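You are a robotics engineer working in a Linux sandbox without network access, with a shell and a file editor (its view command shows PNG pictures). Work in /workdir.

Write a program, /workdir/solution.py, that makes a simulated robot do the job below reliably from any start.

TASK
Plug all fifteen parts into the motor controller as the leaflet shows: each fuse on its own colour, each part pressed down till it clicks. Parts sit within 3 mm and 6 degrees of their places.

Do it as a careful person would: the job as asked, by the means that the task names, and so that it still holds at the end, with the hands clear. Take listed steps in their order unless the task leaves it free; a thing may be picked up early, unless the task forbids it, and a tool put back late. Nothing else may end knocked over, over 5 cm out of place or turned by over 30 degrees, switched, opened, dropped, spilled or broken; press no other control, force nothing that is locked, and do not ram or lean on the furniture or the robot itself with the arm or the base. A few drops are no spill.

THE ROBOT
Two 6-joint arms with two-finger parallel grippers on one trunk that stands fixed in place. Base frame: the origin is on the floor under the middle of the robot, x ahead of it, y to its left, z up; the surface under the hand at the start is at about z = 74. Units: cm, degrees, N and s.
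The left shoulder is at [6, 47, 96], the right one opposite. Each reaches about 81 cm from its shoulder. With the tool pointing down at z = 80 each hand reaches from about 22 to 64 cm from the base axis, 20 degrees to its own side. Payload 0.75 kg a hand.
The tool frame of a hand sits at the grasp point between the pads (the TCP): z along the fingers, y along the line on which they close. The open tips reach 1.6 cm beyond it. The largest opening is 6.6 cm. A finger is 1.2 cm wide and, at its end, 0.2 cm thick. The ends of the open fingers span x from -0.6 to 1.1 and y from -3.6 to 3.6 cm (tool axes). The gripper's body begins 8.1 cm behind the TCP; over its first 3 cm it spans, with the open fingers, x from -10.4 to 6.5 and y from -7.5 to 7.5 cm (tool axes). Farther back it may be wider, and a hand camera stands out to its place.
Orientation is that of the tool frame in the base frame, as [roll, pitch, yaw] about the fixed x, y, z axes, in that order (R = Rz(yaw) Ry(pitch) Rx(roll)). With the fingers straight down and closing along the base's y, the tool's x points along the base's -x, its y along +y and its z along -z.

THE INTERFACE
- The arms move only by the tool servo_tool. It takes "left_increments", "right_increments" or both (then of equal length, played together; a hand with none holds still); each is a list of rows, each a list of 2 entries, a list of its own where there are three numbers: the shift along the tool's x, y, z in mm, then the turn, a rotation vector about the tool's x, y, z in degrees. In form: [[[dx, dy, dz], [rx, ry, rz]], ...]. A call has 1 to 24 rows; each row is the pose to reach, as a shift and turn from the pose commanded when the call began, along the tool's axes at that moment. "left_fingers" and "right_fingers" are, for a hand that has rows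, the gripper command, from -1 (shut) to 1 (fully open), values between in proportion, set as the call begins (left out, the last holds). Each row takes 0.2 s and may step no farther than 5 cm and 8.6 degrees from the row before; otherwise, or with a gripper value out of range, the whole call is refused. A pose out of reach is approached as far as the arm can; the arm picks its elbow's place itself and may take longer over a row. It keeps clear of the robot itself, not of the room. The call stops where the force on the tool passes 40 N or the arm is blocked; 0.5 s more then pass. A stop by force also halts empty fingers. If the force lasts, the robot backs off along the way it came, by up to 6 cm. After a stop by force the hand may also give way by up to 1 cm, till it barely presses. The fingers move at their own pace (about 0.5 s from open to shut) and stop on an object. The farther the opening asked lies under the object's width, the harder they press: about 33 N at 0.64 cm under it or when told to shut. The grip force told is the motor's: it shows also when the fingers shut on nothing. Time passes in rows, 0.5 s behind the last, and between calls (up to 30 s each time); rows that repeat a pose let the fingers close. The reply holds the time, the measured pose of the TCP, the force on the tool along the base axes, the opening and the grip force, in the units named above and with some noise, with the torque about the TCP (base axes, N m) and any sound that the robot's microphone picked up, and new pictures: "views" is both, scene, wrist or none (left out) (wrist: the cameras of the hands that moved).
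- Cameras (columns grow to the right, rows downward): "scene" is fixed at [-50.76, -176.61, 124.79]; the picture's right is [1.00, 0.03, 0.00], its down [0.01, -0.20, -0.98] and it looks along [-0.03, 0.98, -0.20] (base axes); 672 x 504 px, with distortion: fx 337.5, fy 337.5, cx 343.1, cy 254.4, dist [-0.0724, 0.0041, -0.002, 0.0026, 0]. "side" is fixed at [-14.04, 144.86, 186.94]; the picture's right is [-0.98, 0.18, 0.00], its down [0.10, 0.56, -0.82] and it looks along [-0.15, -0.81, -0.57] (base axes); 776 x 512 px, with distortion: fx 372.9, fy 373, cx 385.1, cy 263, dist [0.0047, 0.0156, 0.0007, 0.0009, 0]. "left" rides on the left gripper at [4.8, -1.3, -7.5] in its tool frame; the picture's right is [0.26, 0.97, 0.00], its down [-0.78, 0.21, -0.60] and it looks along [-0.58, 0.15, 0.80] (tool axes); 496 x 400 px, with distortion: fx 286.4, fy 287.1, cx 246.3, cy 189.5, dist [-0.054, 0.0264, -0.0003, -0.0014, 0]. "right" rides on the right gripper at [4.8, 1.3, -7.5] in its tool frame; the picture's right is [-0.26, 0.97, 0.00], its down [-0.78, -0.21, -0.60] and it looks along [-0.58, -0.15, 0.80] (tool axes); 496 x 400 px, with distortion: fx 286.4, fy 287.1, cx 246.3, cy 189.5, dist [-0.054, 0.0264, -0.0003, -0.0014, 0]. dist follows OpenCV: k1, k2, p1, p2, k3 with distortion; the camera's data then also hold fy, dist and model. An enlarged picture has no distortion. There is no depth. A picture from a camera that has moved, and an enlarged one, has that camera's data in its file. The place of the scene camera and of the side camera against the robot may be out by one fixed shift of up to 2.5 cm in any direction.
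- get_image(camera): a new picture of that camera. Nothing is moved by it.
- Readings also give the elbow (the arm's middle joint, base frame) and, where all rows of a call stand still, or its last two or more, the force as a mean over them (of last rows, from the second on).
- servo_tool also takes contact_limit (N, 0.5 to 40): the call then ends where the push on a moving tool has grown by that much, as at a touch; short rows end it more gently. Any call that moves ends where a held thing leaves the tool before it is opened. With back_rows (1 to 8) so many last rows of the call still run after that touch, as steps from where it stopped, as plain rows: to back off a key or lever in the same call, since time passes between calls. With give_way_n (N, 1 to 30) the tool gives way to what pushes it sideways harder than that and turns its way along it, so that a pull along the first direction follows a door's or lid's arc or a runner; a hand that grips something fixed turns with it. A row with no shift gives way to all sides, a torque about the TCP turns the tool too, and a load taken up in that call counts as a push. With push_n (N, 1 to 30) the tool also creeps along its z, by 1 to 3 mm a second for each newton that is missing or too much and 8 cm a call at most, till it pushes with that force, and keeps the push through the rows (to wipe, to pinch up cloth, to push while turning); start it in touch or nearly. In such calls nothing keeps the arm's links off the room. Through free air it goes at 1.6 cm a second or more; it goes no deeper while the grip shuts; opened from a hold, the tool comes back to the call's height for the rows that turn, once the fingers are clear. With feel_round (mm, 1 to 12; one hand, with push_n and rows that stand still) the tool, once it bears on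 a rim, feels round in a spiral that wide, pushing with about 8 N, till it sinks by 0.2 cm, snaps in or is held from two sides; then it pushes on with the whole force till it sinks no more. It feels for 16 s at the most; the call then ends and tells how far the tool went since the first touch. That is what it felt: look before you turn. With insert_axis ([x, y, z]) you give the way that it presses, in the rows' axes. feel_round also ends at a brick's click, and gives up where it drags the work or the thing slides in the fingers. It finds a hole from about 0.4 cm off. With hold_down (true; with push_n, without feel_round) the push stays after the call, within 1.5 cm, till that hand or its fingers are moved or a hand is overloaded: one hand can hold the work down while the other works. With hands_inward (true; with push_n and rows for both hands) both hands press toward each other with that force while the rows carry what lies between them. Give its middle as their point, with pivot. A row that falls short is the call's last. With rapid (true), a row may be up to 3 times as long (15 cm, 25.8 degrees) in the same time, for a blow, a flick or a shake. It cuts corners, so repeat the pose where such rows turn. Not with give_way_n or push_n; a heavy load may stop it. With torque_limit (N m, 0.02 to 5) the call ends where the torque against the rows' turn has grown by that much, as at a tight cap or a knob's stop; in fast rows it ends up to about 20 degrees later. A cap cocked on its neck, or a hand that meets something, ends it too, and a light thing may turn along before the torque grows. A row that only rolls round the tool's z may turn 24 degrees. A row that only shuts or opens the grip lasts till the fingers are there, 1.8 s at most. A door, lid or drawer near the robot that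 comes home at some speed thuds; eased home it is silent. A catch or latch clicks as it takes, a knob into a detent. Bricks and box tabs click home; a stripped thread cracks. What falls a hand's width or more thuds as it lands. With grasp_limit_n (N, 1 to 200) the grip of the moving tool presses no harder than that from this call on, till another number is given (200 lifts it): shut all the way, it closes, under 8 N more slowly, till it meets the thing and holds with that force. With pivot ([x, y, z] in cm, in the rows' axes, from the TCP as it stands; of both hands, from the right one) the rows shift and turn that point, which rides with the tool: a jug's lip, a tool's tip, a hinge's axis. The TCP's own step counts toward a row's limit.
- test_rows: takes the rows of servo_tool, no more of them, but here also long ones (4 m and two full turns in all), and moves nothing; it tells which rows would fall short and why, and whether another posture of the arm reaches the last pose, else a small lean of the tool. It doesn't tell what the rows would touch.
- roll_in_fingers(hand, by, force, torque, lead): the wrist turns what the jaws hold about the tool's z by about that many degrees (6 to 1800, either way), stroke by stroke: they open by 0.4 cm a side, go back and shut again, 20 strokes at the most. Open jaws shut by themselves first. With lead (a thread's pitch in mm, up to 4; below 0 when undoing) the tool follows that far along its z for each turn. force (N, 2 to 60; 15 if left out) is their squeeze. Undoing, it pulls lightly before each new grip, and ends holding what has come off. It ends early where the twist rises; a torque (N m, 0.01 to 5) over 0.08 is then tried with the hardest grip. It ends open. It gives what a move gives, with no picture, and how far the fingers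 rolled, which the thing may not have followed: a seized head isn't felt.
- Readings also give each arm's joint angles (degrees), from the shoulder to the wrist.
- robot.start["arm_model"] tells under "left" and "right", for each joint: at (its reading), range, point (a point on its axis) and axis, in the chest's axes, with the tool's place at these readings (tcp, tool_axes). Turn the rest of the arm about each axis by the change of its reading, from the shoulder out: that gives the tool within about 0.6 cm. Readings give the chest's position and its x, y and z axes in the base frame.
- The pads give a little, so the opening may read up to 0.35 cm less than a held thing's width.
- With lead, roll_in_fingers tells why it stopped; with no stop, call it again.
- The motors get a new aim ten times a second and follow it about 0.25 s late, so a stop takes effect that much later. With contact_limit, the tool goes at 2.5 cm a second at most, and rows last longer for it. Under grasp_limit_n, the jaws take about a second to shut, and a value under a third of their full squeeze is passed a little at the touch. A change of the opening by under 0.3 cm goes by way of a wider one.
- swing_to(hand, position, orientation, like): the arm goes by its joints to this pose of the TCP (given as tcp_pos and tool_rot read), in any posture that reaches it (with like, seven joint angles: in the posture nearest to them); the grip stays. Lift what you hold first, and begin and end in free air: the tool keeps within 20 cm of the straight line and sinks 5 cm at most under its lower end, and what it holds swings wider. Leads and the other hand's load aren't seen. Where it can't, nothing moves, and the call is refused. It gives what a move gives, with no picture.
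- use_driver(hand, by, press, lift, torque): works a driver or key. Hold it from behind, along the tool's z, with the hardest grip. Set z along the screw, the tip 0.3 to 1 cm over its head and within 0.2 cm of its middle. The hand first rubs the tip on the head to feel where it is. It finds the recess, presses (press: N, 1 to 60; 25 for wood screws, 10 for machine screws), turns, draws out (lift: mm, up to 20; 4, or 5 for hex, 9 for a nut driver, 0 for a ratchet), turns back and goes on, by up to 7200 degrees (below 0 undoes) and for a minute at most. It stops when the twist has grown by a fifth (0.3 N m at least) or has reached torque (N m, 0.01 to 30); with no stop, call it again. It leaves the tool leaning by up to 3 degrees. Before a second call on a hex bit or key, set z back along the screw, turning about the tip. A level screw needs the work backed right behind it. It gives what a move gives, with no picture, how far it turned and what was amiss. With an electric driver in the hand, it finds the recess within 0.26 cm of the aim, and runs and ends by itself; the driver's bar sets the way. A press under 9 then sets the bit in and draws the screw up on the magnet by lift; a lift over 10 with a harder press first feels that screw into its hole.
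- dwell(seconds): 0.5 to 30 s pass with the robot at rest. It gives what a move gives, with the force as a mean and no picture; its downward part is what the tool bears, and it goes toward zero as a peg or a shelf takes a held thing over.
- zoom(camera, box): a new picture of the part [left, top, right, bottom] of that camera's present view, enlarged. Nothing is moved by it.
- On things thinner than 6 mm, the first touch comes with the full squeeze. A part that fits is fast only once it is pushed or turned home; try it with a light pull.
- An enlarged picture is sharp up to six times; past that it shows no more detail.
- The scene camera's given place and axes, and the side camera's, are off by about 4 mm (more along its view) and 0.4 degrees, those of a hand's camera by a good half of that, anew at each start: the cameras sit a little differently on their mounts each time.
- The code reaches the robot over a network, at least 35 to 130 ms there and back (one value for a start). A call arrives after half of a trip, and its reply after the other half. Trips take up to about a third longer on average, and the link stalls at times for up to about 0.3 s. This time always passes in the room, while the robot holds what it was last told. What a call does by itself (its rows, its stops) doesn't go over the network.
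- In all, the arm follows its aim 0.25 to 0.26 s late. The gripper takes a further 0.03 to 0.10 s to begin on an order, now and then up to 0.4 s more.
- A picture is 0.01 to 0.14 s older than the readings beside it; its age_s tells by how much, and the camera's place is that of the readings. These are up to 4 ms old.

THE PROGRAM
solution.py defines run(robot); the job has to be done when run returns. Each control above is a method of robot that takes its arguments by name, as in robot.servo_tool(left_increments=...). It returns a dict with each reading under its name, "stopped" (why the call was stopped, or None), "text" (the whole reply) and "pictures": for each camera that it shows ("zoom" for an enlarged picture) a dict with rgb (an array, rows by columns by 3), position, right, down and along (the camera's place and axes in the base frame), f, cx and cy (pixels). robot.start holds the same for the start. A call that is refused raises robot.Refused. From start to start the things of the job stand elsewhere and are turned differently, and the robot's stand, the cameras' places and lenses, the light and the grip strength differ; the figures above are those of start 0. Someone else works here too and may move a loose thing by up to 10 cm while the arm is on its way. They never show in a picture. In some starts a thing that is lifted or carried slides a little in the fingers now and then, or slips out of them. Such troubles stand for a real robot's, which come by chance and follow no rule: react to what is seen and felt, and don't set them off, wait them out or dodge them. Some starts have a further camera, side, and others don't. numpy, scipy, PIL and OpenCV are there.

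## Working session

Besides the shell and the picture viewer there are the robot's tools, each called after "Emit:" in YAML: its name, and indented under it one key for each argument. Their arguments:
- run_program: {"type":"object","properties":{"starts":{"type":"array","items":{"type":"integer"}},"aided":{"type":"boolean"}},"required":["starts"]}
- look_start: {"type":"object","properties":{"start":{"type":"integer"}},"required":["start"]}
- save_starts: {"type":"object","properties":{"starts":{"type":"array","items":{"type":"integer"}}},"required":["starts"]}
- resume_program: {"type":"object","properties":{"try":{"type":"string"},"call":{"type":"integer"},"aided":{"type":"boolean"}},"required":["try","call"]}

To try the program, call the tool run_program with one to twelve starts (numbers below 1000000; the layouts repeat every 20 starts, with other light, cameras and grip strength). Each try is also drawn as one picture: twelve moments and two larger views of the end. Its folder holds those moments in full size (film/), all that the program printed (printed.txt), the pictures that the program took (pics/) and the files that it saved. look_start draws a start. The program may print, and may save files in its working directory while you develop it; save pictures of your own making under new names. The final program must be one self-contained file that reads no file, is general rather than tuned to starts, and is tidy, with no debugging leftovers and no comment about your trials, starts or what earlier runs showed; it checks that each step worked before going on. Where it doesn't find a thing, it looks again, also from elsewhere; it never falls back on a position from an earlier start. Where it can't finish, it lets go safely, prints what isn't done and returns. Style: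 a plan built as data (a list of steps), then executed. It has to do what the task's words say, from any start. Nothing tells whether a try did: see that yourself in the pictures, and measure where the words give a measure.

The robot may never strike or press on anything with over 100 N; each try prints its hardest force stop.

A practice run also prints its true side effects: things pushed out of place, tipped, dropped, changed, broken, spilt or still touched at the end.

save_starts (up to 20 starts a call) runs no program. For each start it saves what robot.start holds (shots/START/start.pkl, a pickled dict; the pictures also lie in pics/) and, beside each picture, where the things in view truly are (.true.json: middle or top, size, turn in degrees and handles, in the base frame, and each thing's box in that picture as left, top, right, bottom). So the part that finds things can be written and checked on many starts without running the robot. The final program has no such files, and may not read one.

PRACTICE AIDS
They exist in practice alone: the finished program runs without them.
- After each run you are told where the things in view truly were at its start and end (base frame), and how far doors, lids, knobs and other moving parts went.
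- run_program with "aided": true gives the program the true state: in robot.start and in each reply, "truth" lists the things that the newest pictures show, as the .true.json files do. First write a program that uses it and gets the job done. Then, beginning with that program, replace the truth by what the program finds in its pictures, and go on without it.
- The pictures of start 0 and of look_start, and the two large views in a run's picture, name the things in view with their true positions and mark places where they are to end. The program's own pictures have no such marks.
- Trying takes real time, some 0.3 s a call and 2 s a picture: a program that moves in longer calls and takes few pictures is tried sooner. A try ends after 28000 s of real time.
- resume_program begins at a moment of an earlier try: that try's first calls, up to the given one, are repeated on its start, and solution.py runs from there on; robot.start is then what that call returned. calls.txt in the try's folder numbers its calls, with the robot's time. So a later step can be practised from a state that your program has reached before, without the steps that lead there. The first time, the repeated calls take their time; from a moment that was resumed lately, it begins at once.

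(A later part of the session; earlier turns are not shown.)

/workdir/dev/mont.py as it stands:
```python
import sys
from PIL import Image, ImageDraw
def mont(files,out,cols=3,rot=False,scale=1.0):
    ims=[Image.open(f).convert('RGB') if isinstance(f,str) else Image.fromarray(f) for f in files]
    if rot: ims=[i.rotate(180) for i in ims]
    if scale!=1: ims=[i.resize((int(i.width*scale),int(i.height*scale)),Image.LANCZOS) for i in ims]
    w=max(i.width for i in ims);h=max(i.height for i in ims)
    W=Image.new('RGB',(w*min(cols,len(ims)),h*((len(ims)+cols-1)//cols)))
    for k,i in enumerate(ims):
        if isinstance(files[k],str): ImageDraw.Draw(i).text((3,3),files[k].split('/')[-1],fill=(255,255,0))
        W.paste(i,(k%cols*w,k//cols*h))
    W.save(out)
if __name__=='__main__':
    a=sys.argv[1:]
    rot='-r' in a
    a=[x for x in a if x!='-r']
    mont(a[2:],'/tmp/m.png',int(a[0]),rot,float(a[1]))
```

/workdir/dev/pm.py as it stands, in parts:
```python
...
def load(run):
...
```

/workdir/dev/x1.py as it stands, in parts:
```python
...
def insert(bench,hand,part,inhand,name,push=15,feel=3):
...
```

Emit:
run_program:
  starts: [0,2,3,4,5,6,7,8]

```text
start 0: the program ran to its end; ended at 23 s after 24 calls; force stops 0; side effects: none; picture: runs/008_start0/film.png
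truly, at the start (base frame, cm): processor module middle [49.0, -24.3, 76.1], turned -90.0 degrees; display module middle [63.0, 24.5, 76.2], turned -90.0 degrees; driver module middle [56.0, 26.9, 76.4], turned -90.0 degrees; driver module middle [56.0, 21.6, 76.4], turned -90.0 degrees; driver module middle [56.0, 16.3, 76.4], turned -90.0 degrees; terminal plug middle [63.0, -17.3, 76.5], turned -90.0 degrees; terminal plug middle [63.0, -22.6, 76.5], turned -90.0 degrees; terminal plug middle [63.0, -27.9, 76.5], turned -90.0 degrees; plug-in relay middle [49.0, 25.0, 77.3], turned -90.0 degrees; plug-in relay middle [49.0, 17.5, 77.3], turned -90.0 degrees; red fuse middle [56.0, -22.6, 76.2], turned -90.0 degrees; blue fuse middle [56.0, -27.9, 76.2], turned -90.0 degrees; yellow fuse middle [56.0, -17.3, 76.2], turned -90.0 degrees; encoder knob middle [63.0, 17.0, 76.8], turned -90.0 degrees; encoder knob middle [49.0, -17.3, 76.8], turned -90.0 degrees; controller main board middle [55.0, -0.5, 76.7], turned -90.0 degrees
truly, at the end (base frame, cm): processor module middle [49.0, -24.3, 76.1], turned -90.0 degrees; display module middle [63.0, 24.5, 76.2], turned -90.0 degrees; driver module middle [56.0, 26.9, 76.4], turned -90.0 degrees; driver module middle [56.0, 21.6, 76.4], turned -90.0 degrees; driver module middle [56.0, 16.3, 76.4], turned -90.0 degrees; terminal plug middle [63.0, -17.3, 76.5], turned -90.0 degrees; terminal plug middle [63.0, -22.6, 76.5], turned -90.0 degrees; terminal plug middle [63.0, -27.9, 76.5], turned -90.0 degrees; plug-in relay middle [49.0, 25.0, 77.3], turned -90.0 degrees; plug-in relay middle [49.0, 17.5, 77.3], turned -90.0 degrees; red fuse middle [56.0, -22.6, 76.2], turned -90.0 degrees; blue fuse middle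 [56.0, -27.9, 76.2], turned -90.0 degrees; yellow fuse middle [56.0, -17.3, 76.2], turned -90.0 degrees; encoder knob middle [63.0, 17.0, 76.8], turned -90.0 degrees; encoder knob middle [49.0, -17.3, 76.8], turned -90.0 degrees; small black lid middle [46.8, 35.4, 75.8], turned -90.0 degrees
4  left t 5.6 [42.81  3.88 99.21]  F [-12.7, 15.4, -6.4] op 6.59 0.1 q [52. 40. 43. -7. 88. 37.]
6  left t 6.8 [46.31 10.12 91.52]  F [15.5, -15.4, -0.1] op 3.31 0.0 q [44. 37. 63. -4. 74. 30.]
8  left t 8.5 [46.99  8.01 87.18]  F [11.5, -12.1, -4.2] op 6.59 0.1 q [ 47.  31.  86. -19.  36.  35.]
10  left t 10.1 [48.01 23.16 91.02]  F [0.7, -0.7, -7.4] op 6.59 0.0 q [30. 23. 87. -2. 62. 19.]
12  left t 11.2 [51.02 22.89 86.58]  F [2.1, -0.9, 4.5] op 6.59 0.0 q [31. 28. 89. -8. 49. 30.]
15  right t 15.0 [42.82 -3.94 99.29]  F [-12.1, -14.5, -4.9] op 6.59 0.1 q [52. 40. 43. -7. 88. 37.]
17  right t 16.2 [ 46.16 -10.22  91.25]  F [16.2, 14.8, -0.3] op 3.31 0.0 q [44. 37. 64. -4. 73. 30.]
19  right t 18.1 [47.06 -7.98 87.08]  F [11.5, 11.7, -3.8] op 6.59 0.1 q [ 47.  32.  86. -19.  36.  36.]
21  right t 19.8 [ 47.92 -23.02  90.79]  F [2.6, 0.8, -6.7] op 6.59 0.1 q [31. 24. 87. -2. 62. 20.]
23  right t 20.8 [ 50.95 -22.89  86.24]  F [-0.4, -0.4, 4.2] op 6.59 0.1 q [31. 29. 88. -8. 50. 30.]
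calls 25 real 27 cpu 1

start 2: the program ran to its end; ended at 23 s after 24 calls; force stops 0; side effects: none; picture: runs/008_start2/film.png
truly, at the start (base frame, cm): processor module middle [49.0, -24.3, 76.1], turned -90.0 degrees; display module middle [63.0, 24.5, 76.2], turned -90.0 degrees; terminal plug middle [63.0, -17.3, 76.5], turned -90.0 degrees; terminal plug middle [63.0, -22.6, 76.5], turned -90.0 degrees; terminal plug middle [63.0, -27.9, 76.5], turned -90.0 degrees; plug-in relay middle [49.0, 25.0, 77.3], turned -90.0 degrees; plug-in relay middle [49.0, 17.5, 77.3], turned -90.0 degrees; red fuse middle [56.0, -22.6, 76.2], turned -90.0 degrees; blue fuse middle [56.0, -27.9, 76.2], turned -90.0 degrees; yellow fuse middle [56.0, -17.3, 76.2], turned -90.0 degrees; encoder knob middle [63.0, 17.0, 76.8], turned -90.0 degrees; encoder knob middle [49.0, -17.3, 76.8], turned -90.0 degrees; cup carrier middle [52.5, 59.5, 76.9], turned -90.0 degrees; cup practice board middle [56.0, 61.0, 75.5], turned -90.0 degrees; carrier handle middle [66.5, 59.5, 81.1], turned -90.0 degrees; small black lid middle [47.5, 44.7, 75.8], turned -90.0 degrees
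truly, at the end (base frame, cm): processor module middle [49.0, -24.3, 76.1], turned -90.0 degrees; display module middle [63.0, 24.5, 76.2], turned -90.0 degrees; terminal plug middle [63.0, -17.3, 76.5], turned -90.0 degrees; terminal plug middle [63.0, -22.6, 76.5], turned -90.0 degrees; terminal plug middle [63.0, -27.9, 76.5], turned -90.0 degrees; plug-in relay middle [49.0, 25.0, 77.3], turned -90.0 degrees; plug-in relay middle [49.0, 17.5, 77.3], turned -90.0 degrees; red fuse middle [56.0, -22.6, 76.2], turned -90.0 degrees; blue fuse middle [56.0, -27.9, 76.2], turned -90.0 degrees; yellow fuse middle [56.0, -17.3, 76.2], turned -90.0 degrees; encoder knob middle [63.0, 17.0, 76.8], turned -90.0 degrees; encoder knob middle [49.0, -17.3, 76.8], turned -90.0 degrees; small black lid middle [46.8, 35.4, 75.8], turned -90.0 degrees; small black lid middle [47.5, 44.7, 75.8], turned -90.0 degrees; black patch lead middle [44.8, -44.3, 74.3]; small black lid middle [58.5, 35.6, 75.8], turned -90.0 degrees
4  left t 6.3 [43.21  3.92 99.4 ]  F [-11.2, 14.7, -6.3] op 6.59 0.0 q [52. 41. 42. -7. 89. 36.]
6  left t 7.7 [46.6  10.32 91.08]  F [16.0, -15.7, -1.1] op 3.3 0.0 q [44. 38. 62. -5. 74. 30.]
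8  left t 9.3 [46.83  7.89 87.21]  F [11.6, -12.4, -3.7] op 6.59 0.0 q [ 48.  31.  86. -19.  36.  35.]
10  left t 11.2 [47.83 23.15 91.14]  F [1.4, 0.7, -6.3] op 6.59 0.0 q [31. 23. 87. -2. 62. 19.]
12  left t 12.2 [51.18 22.81 87.03]  F [0.8, -1.1, 4.4] op 6.59 0.2 q [31. 28. 88. -8. 50. 30.]
15  right t 15.9 [43.08 -3.83 99.27]  F [-13.4, -16.8, -5.5] op 6.59 0.1 q [52. 41. 41. -8. 90. 36.]
17  right t 17.2 [ 46.25 -10.21  90.84]  F [18.1, 16.1, -0.9] op 3.3 0.1 q [44. 38. 63. -4. 74. 30.]
19  right t 18.9 [47.2  -7.96 87.03]  F [12.9, 13.3, -5.0] op 6.59 0.0 q [ 47.  32.  86. -18.  36.  34.]
21  right t 20.6 [ 47.31 -23.3   90.86]  F [1.6, 0.4, -7.5] op 6.59 0.0 q [31. 23. 88. -2. 62. 20.]
23  right t 21.7 [ 50.98 -22.74  86.92]  F [-5.0, -3.3, 2.1] op 6.59 0.1 q [31. 28. 89. -8. 50. 30.]
calls 25 real 30 cpu 1

start 3: the program ran to its end; ended at 23 s after 24 calls; force stops 0; side effects: none; picture: runs/008_start3/film.png
truly, at the start (base frame, cm): processor module middle [49.0, -24.3, 76.1], turned -90.0 degrees; display module middle [63.0, 24.5, 76.2], turned -90.0 degrees; driver module middle [56.0, 26.9, 76.4], turned -90.0 degrees; driver module middle [56.0, 21.6, 76.4], turned -90.0 degrees; driver module middle [56.0, 16.3, 76.4], turned -90.0 degrees; terminal plug middle [63.0, -17.3, 76.5], turned -90.0 degrees; terminal plug middle [63.0, -22.6, 76.5], turned -90.0 degrees; terminal plug middle [63.0, -27.9, 76.5], turned -90.0 degrees; plug-in relay middle [49.0, 25.0, 77.3], turned -90.0 degrees; plug-in relay middle [49.0, 17.5, 77.3], turned -90.0 degrees; red fuse middle [56.0, -22.6, 76.2], turned -90.0 degrees; blue fuse middle [56.0, -27.9, 76.2], turned -90.0 degrees; yellow fuse middle [56.0, -17.3, 76.2], turned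 -90.0 degrees; encoder knob middle [63.0, 17.0, 76.8], turned -90.0 degrees; encoder knob middle [49.0, -17.3, 76.8], turned -90.0 degrees; controller main board middle [55.0, -0.5, 76.7], turned -90.0 degrees
truly, at the end (base frame, cm): processor module middle [49.0, -24.3, 76.1], turned -90.0 degrees; display module middle [63.0, 24.5, 76.2], turned -90.0 degrees; driver module middle [56.0, 26.9, 76.4], turned -90.0 degrees; driver module middle [56.0, 21.6, 76.4], turned -90.0 degrees; driver module middle [56.0, 16.3, 76.4], turned -90.0 degrees; terminal plug middle [63.0, -17.3, 76.5], turned -90.0 degrees; terminal plug middle [63.0, -22.6, 76.5], turned -90.0 degrees; terminal plug middle [63.0, -27.9, 76.5], turned -90.0 degrees; plug-in relay middle [49.0, 25.0, 77.3], turned -90.0 degrees; plug-in relay middle [49.0, 17.5, 77.3], turned -90.0 degrees; red fuse middle [56.0, -22.6, 76.2], turned -90.0 degrees; blue fuse middle [56.0, -27.9, 76.2], turned -90.0 degrees; yellow fuse middle [56.0, -17.3, 76.2], turned -90.0 degrees; encoder knob middle [63.0, 17.0, 76.8], turned -90.0 degrees; encoder knob middle [49.0, -17.3, 76.8], turned -90.0 degrees; small black lid middle [46.8, 35.4, 75.8], turned -90.0 degrees
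4  left t 5.2 [42.79  3.98 99.19]  F [-13.2, 17.2, -6.3] op 6.6 0.1 q [52. 40. 44. -8. 88. 37.]
6  left t 6.5 [46.31 10.08 91.86]  F [17.3, -17.8, 0.0] op 3.3 0.1 q [44. 37. 63. -4. 74. 30.]
8  left t 8.2 [46.96  7.98 87.08]  F [11.6, -13.7, -4.4] op 6.6 0.1 q [ 48.  31.  87. -19.  35.  36.]
10  left t 9.9 [47.99 23.09 90.97]  F [0.9, -0.4, -7.5] op 6.6 0.0 q [30. 24. 87. -2. 62. 19.]
12  left t 11.0 [51.08 22.83 86.51]  F [1.3, -0.4, 4.8] op 6.6 0.0 q [31. 29. 88. -8. 50. 30.]
15  right t 14.8 [42.93 -3.9  99.46]  F [-12.0, -15.1, -6.1] op 6.6 0.1 q [52. 40. 42. -7. 89. 37.]
17  right t 16.2 [ 46.34 -10.01  91.31]  F [12.1, 11.5, -1.5] op 3.3 0.0 q [44. 37. 63. -4. 73. 30.]
19  right t 17.9 [47.05 -7.87 87.  ]  F [11.6, 13.5, -3.9] op 6.6 0.1 q [ 47.  32.  86. -19.  36.  35.]
21  right t 19.6 [ 47.71 -23.18  90.62]  F [0.6, -0.2, -7.9] op 6.6 0.0 q [31. 24. 87. -3. 62. 20.]
23  right t 20.7 [ 50.86 -22.75  86.36]  F [2.2, 1.5, 3.8] op 6.6 0.1 q [31. 29. 89. -8. 49. 30.]
calls 25 real 30 cpu 1

start 4: the program ran to its end; ended at 22 s after 24 calls; force stops 0; side effects: none; picture: runs/008_start4/film.png
truly, at the start (base frame, cm): processor module middle [49.0, -24.3, 76.1], turned -90.0 degrees; display module middle [63.0, 24.5, 76.2], turned -90.0 degrees; driver module middle [56.0, 26.9, 76.4], turned -90.0 degrees; driver module middle [56.0, 21.6, 76.4], turned -90.0 degrees; driver module middle [56.0, 16.3, 76.4], turned -90.0 degrees; terminal plug middle [63.0, -17.3, 76.5], turned -90.0 degrees; terminal plug middle [63.0, -22.6, 76.5], turned -90.0 degrees; terminal plug middle [63.0, -27.9, 76.5], turned -90.0 degrees; plug-in relay middle [49.0, 25.0, 77.3], turned -90.0 degrees; plug-in relay middle [49.0, 17.5, 77.3], turned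 -90.0 degrees; red fuse middle [56.0, -22.6, 76.2], turned -90.0 degrees; blue fuse middle [56.0, -27.9, 76.2], turned -90.0 degrees; yellow fuse middle [56.0, -17.3, 76.2], turned -90.0 degrees; encoder knob middle [63.0, 17.0, 76.8], turned -90.0 degrees; encoder knob middle [49.0, -17.3, 76.8], turned -90.0 degrees; controller main board middle [55.0, -0.5, 76.7], turned -90.0 degrees
truly, at the end (base frame, cm): processor module middle [49.0, -24.3, 76.1], turned -90.0 degrees; display module middle [63.0, 24.5, 76.2], turned -90.0 degrees; driver module middle [56.0, 26.9, 76.4], turned -90.0 degrees; driver module middle [56.0, 21.6, 76.4], turned -90.0 degrees; driver module middle [56.0, 16.3, 76.4], turned -90.0 degrees; terminal plug middle [63.0, -17.3, 76.5], turned -90.0 degrees; terminal plug middle [63.0, -22.6, 76.5], turned -90.0 degrees; terminal plug middle [63.0, -27.9, 76.5], turned -90.0 degrees; plug-in relay middle [49.0, 25.0, 77.3], turned -90.0 degrees; plug-in relay middle [49.0, 17.5, 77.3], turned -90.0 degrees; red fuse middle [56.0, -22.6, 76.2], turned -90.0 degrees; blue fuse middle [56.0, -27.9, 76.2], turned -90.0 degrees; yellow fuse middle [56.0, -17.3, 76.2], turned -90.0 degrees; encoder knob middle [63.0, 17.0, 76.8], turned -90.0 degrees; encoder knob middle [49.0, -17.3, 76.8], turned -90.0 degrees; small black lid middle [46.8, 35.4, 75.8], turned -90.0 degrees
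4  left t 4.7 [42.89  4.08 99.32]  F [-11.8, 16.2, -6.0] op 6.6 0.1 q [52. 40. 44. -7. 88. 37.]
6  left t 6.1 [46.11  9.96 92.04]  F [15.4, -14.8, -0.4] op 3.3 0.1 q [44. 36. 63. -4. 74. 30.]
8  left t 7.7 [47.01  7.88 87.  ]  F [11.1, -12.4, -3.3] op 6.6 0.1 q [ 47.  32.  86. -19.  36.  35.]
10  left t 9.3 [47.62 23.18 90.73]  F [2.8, -0.4, -6.7] op 6.6 0.1 q [30. 23. 88. -2. 62. 19.]
12  left t 10.4 [51.09 22.94 86.57]  F [1.2, -0.9, 5.3] op 6.6 0.1 q [31. 29. 89. -8. 49. 30.]
15  right t 14.2 [42.88 -3.96 99.57]  F [-13.3, -17.3, -5.9] op 6.6 0.1 q [52. 40. 43. -7. 89. 37.]
17  right t 15.4 [ 46.21 -10.13  91.35]  F [15.5, 15.3, -1.3] op 3.3 0.0 q [44. 37. 63. -4. 74. 30.]
19  right t 17.2 [46.9  -7.96 87.15]  F [13.3, 12.4, -3.4] op 6.6 0.0 q [ 48.  31.  86. -19.  36.  35.]
21  right t 18.8 [ 47.82 -23.21  91.08]  F [3.9, 1.7, -6.2] op 6.6 0.0 q [30. 23. 88. -2. 61. 19.]
23  right t 19.8 [ 51.16 -22.71  87.01]  F [1.2, 0.5, 4.3] op 6.6 0.1 q [31. 28. 88. -8. 50. 30.]
calls 25 real 26 cpu 1

start 5: the program ran to its end; ended at 24 s after 24 calls; force stops 0; side effects: none; picture: runs/008_start5/film.png
truly, at the start (base frame, cm): processor module middle [49.0, -24.3, 76.1], turned -90.0 degrees; display module middle [63.0, 24.5, 76.2], turned -90.0 degrees; driver module middle [56.0, 26.9, 76.4], turned -90.0 degrees; driver module middle [56.0, 21.6, 76.4], turned -90.0 degrees; driver module middle [56.0, 16.3, 76.4], turned -90.0 degrees; plug-in relay middle [49.0, 25.0, 77.3], turned -90.0 degrees; plug-in relay middle [49.0, 17.5, 77.3], turned -90.0 degrees; encoder knob middle [63.0, 17.0, 76.8], turned -90.0 degrees; small black lid middle [46.8, 35.4, 75.8], turned -90.0 degrees; red patch lead middle [44.8, -58.8, 74.3]; controller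 main board middle [55.0, -0.5, 76.7], turned -90.0 degrees; controller kit board middle [56.0, -0.5, 75.0], turned -90.0 degrees; red patch plug middle [54.9, -63.3, 74.6], turned -90.0 degrees; small black lid middle [58.5, 35.6, 75.8], turned -90.0 degrees; small black lid middle [47.5, 44.7, 75.8], turned -90.0 degrees; red patch plug middle [54.9, -54.3, 74.6], turned -90.0 degrees
truly, at the end (base frame, cm): processor module middle [49.0, -24.3, 76.1], turned -90.0 degrees; display module middle [63.0, 24.5, 76.2], turned -90.0 degrees; driver module middle [56.0, 26.9, 76.4], turned -90.0 degrees; driver module middle [56.0, 21.6, 76.4], turned -90.0 degrees; driver module middle [56.0, 16.3, 76.4], turned -90.0 degrees; terminal plug middle [63.0, -17.3, 76.5], turned -90.0 degrees; terminal plug middle [63.0, -22.6, 76.5], turned -90.0 degrees; terminal plug middle [63.0, -27.9, 76.5], turned -90.0 degrees; plug-in relay middle [49.0, 25.0, 77.3], turned -90.0 degrees; plug-in relay middle [49.0, 17.5, 77.3], turned -90.0 degrees; red fuse middle [56.0, -22.6, 76.2], turned -90.0 degrees; blue fuse middle [56.0, -27.9, 76.2], turned -90.0 degrees; yellow fuse middle [56.0, -17.3, 76.2], turned -90.0 degrees; encoder knob middle [63.0, 17.0, 76.8], turned -90.0 degrees; small black lid middle [46.8, 35.4, 75.8], turned -90.0 degrees; small black lid middle [47.5, 44.7, 75.8], turned -90.0 degrees
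4  left t 6.6 [42.81  3.85 99.42]  F [-10.8, 14.7, -5.7] op 6.6 0.1 q [52. 40. 42. -7. 89. 37.]
6  left t 7.8 [46.21 10.04 91.14]  F [16.2, -15.3, -0.2] op 3.3 0.0 q [44. 37. 63. -4. 73. 30.]
8  left t 9.5 [47.05  7.97 87.06]  F [10.7, -11.6, -3.6] op 6.6 0.0 q [ 47.  32.  86. -19.  35.  35.]
10  left t 11.2 [47.76 23.   90.93]  F [0.8, -1.5, -7.0] op 6.6 0.0 q [31. 23. 87. -2. 62. 19.]
12  left t 12.4 [50.98 22.8  86.46]  F [0.7, -0.1, 4.1] op 6.6 0.0 q [31. 29. 89. -8. 49. 30.]
15  right t 16.3 [42.78 -4.2  98.96]  F [-11.5, -14.7, -5.4] op 6.6 0.0 q [52. 40. 44. -8. 88. 37.]
17  right t 17.6 [46.29 -9.88 91.66]  F [14.1, 13.8, -0.6] op 3.3 0.0 q [44. 37. 62. -4. 74. 30.]
19  right t 19.3 [47.11 -8.03 86.96]  F [10.8, 10.5, -3.8] op 6.6 0.0 q [ 47.  32.  86. -19.  36.  35.]
21  right t 20.9 [ 47.61 -23.28  90.66]  F [0.5, 1.5, -6.9] op 6.6 0.1 q [30. 23. 88. -2. 61. 19.]
23  right t 22.2 [ 50.96 -23.01  86.75]  F [0.1, 0.5, 3.0] op 6.6 0.0 q [31. 28. 89. -8. 50. 30.]
calls 25 real 27 cpu 1

start 6: the program ran to its end; ended at 25 s after 24 calls; force stops 0; side effects: none; picture: runs/008_start6/film.png
truly, at the start (base frame, cm): processor module middle [49.0, -24.3, 76.1], turned -90.0 degrees; display module middle [63.0, 24.5, 76.2], turned -90.0 degrees; driver module middle [56.0, 26.9, 76.4], turned -90.0 degrees; driver module middle [56.0, 21.6, 76.4], turned -90.0 degrees; driver module middle [56.0, 16.3, 76.4], turned -90.0 degrees; terminal plug middle [63.0, -17.3, 76.5], turned -90.0 degrees; terminal plug middle [63.0, -22.6, 76.5], turned -90.0 degrees; terminal plug middle [63.0, -27.9, 76.5], turned -90.0 degrees; plug-in relay middle [49.0, 25.0, 77.3], turned -90.0 degrees; plug-in relay middle [49.0, 17.5, 77.3], turned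 -90.0 degrees; encoder knob middle [63.0, 17.0, 76.8], turned -90.0 degrees; encoder knob middle [49.0, -17.3, 76.8], turned -90.0 degrees; red patch lead middle [44.8, -58.8, 74.3]; controller main board middle [55.0, -0.5, 76.7], turned -90.0 degrees; red patch plug middle [54.9, -63.3, 74.6], turned -90.0 degrees; controller kit board middle [56.0, -0.5, 75.0], turned -90.0 degrees
truly, at the end (base frame, cm): processor module middle [49.0, -24.3, 76.1], turned -90.0 degrees; display module middle [63.0, 24.5, 76.2], turned -90.0 degrees; driver module middle [56.0, 26.9, 76.4], turned -90.0 degrees; driver module middle [56.0, 21.6, 76.4], turned -90.0 degrees; driver module middle [56.0, 16.3, 76.4], turned -90.0 degrees; terminal plug middle [63.0, -17.3, 76.5], turned -90.0 degrees; terminal plug middle [63.0, -22.6, 76.5], turned -90.0 degrees; terminal plug middle [63.0, -27.9, 76.5], turned -90.0 degrees; plug-in relay middle [49.0, 25.0, 77.3], turned -90.0 degrees; plug-in relay middle [49.0, 17.5, 77.3], turned -90.0 degrees; red fuse middle [56.0, -22.6, 76.2], turned -90.0 degrees; blue fuse middle [56.0, -27.9, 76.2], turned -90.0 degrees; yellow fuse middle [56.0, -17.3, 76.2], turned -90.0 degrees; encoder knob middle [63.0, 17.0, 76.8], turned -90.0 degrees; encoder knob middle [49.0, -17.3, 76.8], turned -90.0 degrees; small black lid middle [46.8, 35.4, 75.8], turned -90.0 degrees
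4  left t 6.8 [42.67  4.01 99.32]  F [-13.5, 17.2, -6.5] op 6.59 0.1 q [52. 39. 44. -7. 87. 37.]
6  left t 8.1 [46.38 10.03 92.14]  F [16.8, -16.4, -0.2] op 3.31 0.0 q [44. 36. 63. -4. 74. 30.]
8  left t 9.8 [46.93  8.01 87.01]  F [10.6, -10.8, -3.1] op 6.59 0.1 q [ 47.  32.  87. -19.  35.  35.]
10  left t 11.6 [47.96 23.1  90.95]  F [0.4, 0.4, -7.2] op 6.59 0.0 q [31. 24. 87. -2. 62. 19.]
12  left t 12.9 [51.06 22.76 86.33]  F [3.9, -1.6, 4.5] op 6.59 0.0 q [31. 29. 88. -8. 49. 30.]
15  right t 16.9 [42.8  -3.84 99.09]  F [-12.2, -16.2, -5.2] op 6.59 0.0 q [52. 40. 42. -8. 89. 37.]
17  right t 18.4 [ 46.25 -10.13  90.98]  F [16.2, 14.7, -0.8] op 3.31 0.1 q [44. 38. 63. -4. 74. 30.]
19  right t 20.1 [47.   -8.04 87.14]  F [11.1, 12.1, -4.0] op 6.59 0.1 q [ 47.  31.  87. -18.  35.  35.]
21  right t 21.9 [ 47.92 -23.02  91.21]  F [2.4, 0.6, -7.1] op 6.59 0.0 q [31. 23. 87. -2. 62. 19.]
23  right t 22.9 [ 50.96 -22.81  86.79]  F [1.5, 0.8, 4.0] op 6.59 0.1 q [31. 28. 88. -8. 50. 30.]
calls 25 real 31 cpu 1

start 7: the program ran to its end; ended at 23 s after 24 calls; force stops 0; side effects: none; picture: runs/008_start7/film.png
truly, at the start (base frame, cm): processor module middle [49.0, -24.3, 76.1], turned -90.0 degrees; display module middle [63.0, 24.5, 76.2], turned -90.0 degrees; driver module middle [56.0, 26.9, 76.4], turned -90.0 degrees; driver module middle [56.0, 21.6, 76.4], turned -90.0 degrees; driver module middle [56.0, 16.3, 76.4], turned -90.0 degrees; terminal plug middle [63.0, -17.3, 76.5], turned -90.0 degrees; terminal plug middle [63.0, -22.6, 76.5], turned -90.0 degrees; terminal plug middle [63.0, -27.9, 76.5], turned -90.0 degrees; plug-in relay middle [49.0, 25.0, 77.3], turned -90.0 degrees; plug-in relay middle [49.0, 17.5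, 77.3], turned -90.0 degrees; red fuse middle [56.0, -22.6, 76.2], turned -90.0 degrees; blue fuse middle [56.0, -27.9, 76.2], turned -90.0 degrees; yellow fuse middle [56.0, -17.3, 76.2], turned -90.0 degrees; encoder knob middle [63.0, 17.0, 76.8], turned -90.0 degrees; encoder knob middle [49.0, -17.3, 76.8], turned -90.0 degrees; cup carrier middle [52.5, 59.5, 76.9], turned -90.0 degrees
truly, at the end (base frame, cm): processor module middle [49.0, -24.3, 76.1], turned -90.0 degrees; display module middle [63.0, 24.5, 76.2], turned -90.0 degrees; driver module middle [56.0, 26.9, 76.4], turned -90.0 degrees; driver module middle [56.0, 21.6, 76.4], turned -90.0 degrees; driver module middle [56.0, 16.3, 76.4], turned -90.0 degrees; terminal plug middle [63.0, -17.3, 76.5], turned -90.0 degrees; terminal plug middle [63.0, -22.6, 76.5], turned -90.0 degrees; terminal plug middle [63.0, -27.9, 76.5], turned -90.0 degrees; plug-in relay middle [49.0, 25.0, 77.3], turned -90.0 degrees; plug-in relay middle [49.0, 17.5, 77.3], turned -90.0 degrees; red fuse middle [56.0, -22.6, 76.2], turned -90.0 degrees; blue fuse middle [56.0, -27.9, 76.2], turned -90.0 degrees; yellow fuse middle [56.0, -17.3, 76.2], turned -90.0 degrees; encoder knob middle [63.0, 17.0, 76.8], turned -90.0 degrees; encoder knob middle [49.0, -17.3, 76.8], turned -90.0 degrees; small black lid middle [46.8, 35.4, 75.8], turned -90.0 degrees
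4  left t 6.0 [43.4   3.87 99.45]  F [-13.3, 16.7, -6.6] op 6.6 0.1 q [52. 41. 40. -8. 90. 36.]
6  left t 7.2 [46.34  9.99 90.91]  F [16.8, -16.3, -0.2] op 3.3 0.2 q [44. 38. 62. -4. 74. 30.]
8  left t 8.8 [46.88  8.11 87.22]  F [11.7, -11.0, -3.5] op 6.6 0.1 q [ 47.  31.  87. -19.  35.  35.]
10  left t 10.5 [47.81 23.04 90.84]  F [0.4, 0.6, -7.4] op 6.6 0.0 q [31. 23. 87. -2. 61. 20.]
12  left t 11.5 [50.93 22.73 86.78]  F [0.8, -1.4, 4.9] op 6.6 0.1 q [31. 28. 89. -8. 49. 30.]
15  right t 15.2 [42.75 -4.01 99.3 ]  F [-12.0, -15.3, -4.5] op 6.6 0.0 q [52. 39. 44. -7. 88. 37.]
17  right t 16.4 [ 46.38 -10.04  91.83]  F [15.3, 15.0, -0.5] op 3.3 0.1 q [44. 37. 63. -4. 74. 30.]
19  right t 18.0 [47.03 -8.01 87.17]  F [11.6, 12.3, -4.4] op 6.6 0.0 q [ 47.  32.  86. -19.  36.  35.]
21  right t 19.7 [ 47.63 -23.12  90.76]  F [2.4, 1.1, -6.0] op 6.6 0.1 q [31. 23. 87. -2. 62. 20.]
23  right t 20.9 [ 50.98 -22.89  86.61]  F [1.3, 1.2, 4.5] op 6.6 0.1 q [30. 28. 89. -7. 49. 29.]
calls 25 real 27 cpu 1

start 8: the program ran to its end; ended at 23 s after 24 calls; force stops 0; side effects: none; picture: runs/008_start8/film.png
truly, at the start (base frame, cm): processor module middle [49.0, -24.3, 76.1], turned -90.0 degrees; display module middle [63.0, 24.5, 76.2], turned -90.0 degrees; terminal plug middle [63.0, -17.3, 76.5], turned -90.0 degrees; terminal plug middle [63.0, -22.6, 76.5], turned -90.0 degrees; terminal plug middle [63.0, -27.9, 76.5], turned -90.0 degrees; plug-in relay middle [49.0, 25.0, 77.3], turned -90.0 degrees; plug-in relay middle [49.0, 17.5, 77.3], turned -90.0 degrees; red fuse middle [56.0, -22.6, 76.2], turned -90.0 degrees; blue fuse middle [56.0, -27.9, 76.2], turned -90.0 degrees; yellow fuse middle [56.0, -17.3, 76.2], turned -90.0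 degrees; encoder knob middle [49.0, -17.3, 76.8], turned -90.0 degrees; cup carrier middle [52.5, 59.5, 76.9], turned -90.0 degrees; cup practice board middle [56.0, 61.0, 75.5], turned -90.0 degrees; small black lid middle [47.5, 44.7, 75.8], turned -90.0 degrees; carrier handle middle [66.5, 59.5, 81.1], turned -90.0 degrees; controller main board middle [55.0, -0.5, 76.7], turned -90.0 degrees
truly, at the end (base frame, cm): processor module middle [49.0, -24.3, 76.1], turned -90.0 degrees; display module middle [63.0, 24.5, 76.2], turned -90.0 degrees; terminal plug middle [63.0, -17.3, 76.5], turned -90.0 degrees; terminal plug middle [63.0, -22.6, 76.5], turned -90.0 degrees; terminal plug middle [63.0, -27.9, 76.5], turned -90.0 degrees; plug-in relay middle [49.0, 25.0, 77.3], turned -90.0 degrees; plug-in relay middle [49.0, 17.5, 77.3], turned -90.0 degrees; red fuse middle [56.0, -22.6, 76.2], turned -90.0 degrees; blue fuse middle [56.0, -27.9, 76.2], turned -90.0 degrees; yellow fuse middle [56.0, -17.3, 76.2], turned -90.0 degrees; encoder knob middle [49.0, -17.3, 76.8], turned -90.0 degrees; small black lid middle [46.8, 35.4, 75.8], turned -90.0 degrees; small black lid middle [47.5, 44.7, 75.8], turned -90.0 degrees; black patch lead middle [44.8, -44.3, 74.3]; black patch plug middle [54.9, -39.8, 74.6], turned -90.0 degrees; small black lid middle [58.5, 35.6, 75.8], turned -90.0 degrees
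4  left t 5.9 [43.13  3.87 99.22]  F [-12.8, 17.1, -6.4] op 6.6 0.1 q [52. 41. 41. -8. 90. 36.]
6  left t 7.1 [46.39  9.97 90.82]  F [16.8, -16.0, -0.8] op 3.3 0.0 q [44. 38. 62. -4. 74. 30.]
8  left t 8.7 [46.75  8.   87.25]  F [12.2, -13.1, -5.2] op 6.6 0.2 q [ 48.  31.  87. -19.  35.  36.]
10  left t 10.3 [47.98 22.87 91.15]  F [0.2, -0.5, -6.9] op 6.6 0.0 q [31. 24. 86. -2. 63. 19.]
12  left t 11.4 [50.9  22.88 86.38]  F [2.6, -1.7, 3.7] op 6.6 0.1 q [31. 28. 89. -8. 49. 30.]
15  right t 15.3 [42.97 -4.02 99.35]  F [-12.8, -14.4, -6.1] op 6.6 0.1 q [52. 39. 44. -7. 87. 37.]
17  right t 16.5 [ 46.16 -10.11  91.99]  F [13.3, 13.1, 0.8] op 3.3 0.1 q [44. 36. 63. -4. 74. 30.]
19  right t 18.1 [46.85 -8.01 86.96]  F [11.0, 11.9, -4.2] op 6.6 0.1 q [ 48.  31.  87. -20.  35.  36.]
21  right t 19.8 [ 47.96 -22.95  90.83]  F [2.8, 1.7, -6.7] op 6.6 0.1 q [31. 24. 87. -2. 62. 20.]
23  right t 20.8 [ 50.69 -22.8   86.08]  F [0.7, 0.9, 4.2] op 6.6 0.0 q [31. 29. 89. -8. 49. 30.]
calls 25 real 29 cpu 1
```

```bash
ls /workdir/runs
```

```text
002_start9
003_start0
004_start1
005_start1
006_start1
007_start1
008_start0
008_start2
008_start3
008_start4
008_start5
008_start6
008_start7
008_start8
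```

```bash
cd /workdir && ls -l --time-style=full-iso runs/008_*/log.pkl | awk '{print $7,$9}'; ls runs/008_start0/pics | grep png | tr '\n' ' '; python3 - <<'EOF'
import pickle,sys
sys.path.insert(0,'/workdir/dev')
from mont import mont
ims=[]
for n in (0,2,3,4,5,6,7,8):
    L,_=pickle.load(open(f'/workdir/runs/008_start{n}/log.pkl','rb')); z=[r['pictures']['zoom']['rgb'] for a,k,r in L if a=='zoom']
    ims+=[z[0],z[5]]
mont(ims,'/tmp/m.png',4,True,.8)
EOF
```

```text
15:23:47.594100070 runs/008_start0/log.pkl
15:23:21.085593946 runs/008_start2/log.pkl
15:23:20.833593935 runs/008_start3/log.pkl
15:23:47.873595076 runs/008_start4/log.pkl
15:23:51.069595211 runs/008_start5/log.pkl
15:23:21.701593972 runs/008_start6/log.pkl
15:23:49.289595136 runs/008_start7/log.pkl
15:23:21.233593952 runs/008_start8/log.pkl
000_left.png 000_right.png 000_scene.png 000_side.png 005_zoom.png 007_zoom.png 009_zoom.png 011_zoom.png 014_zoom.png 017_zoom.png 020_zoom.png 022_zoom.png 024_zoom.png 026_zoom.png 
```

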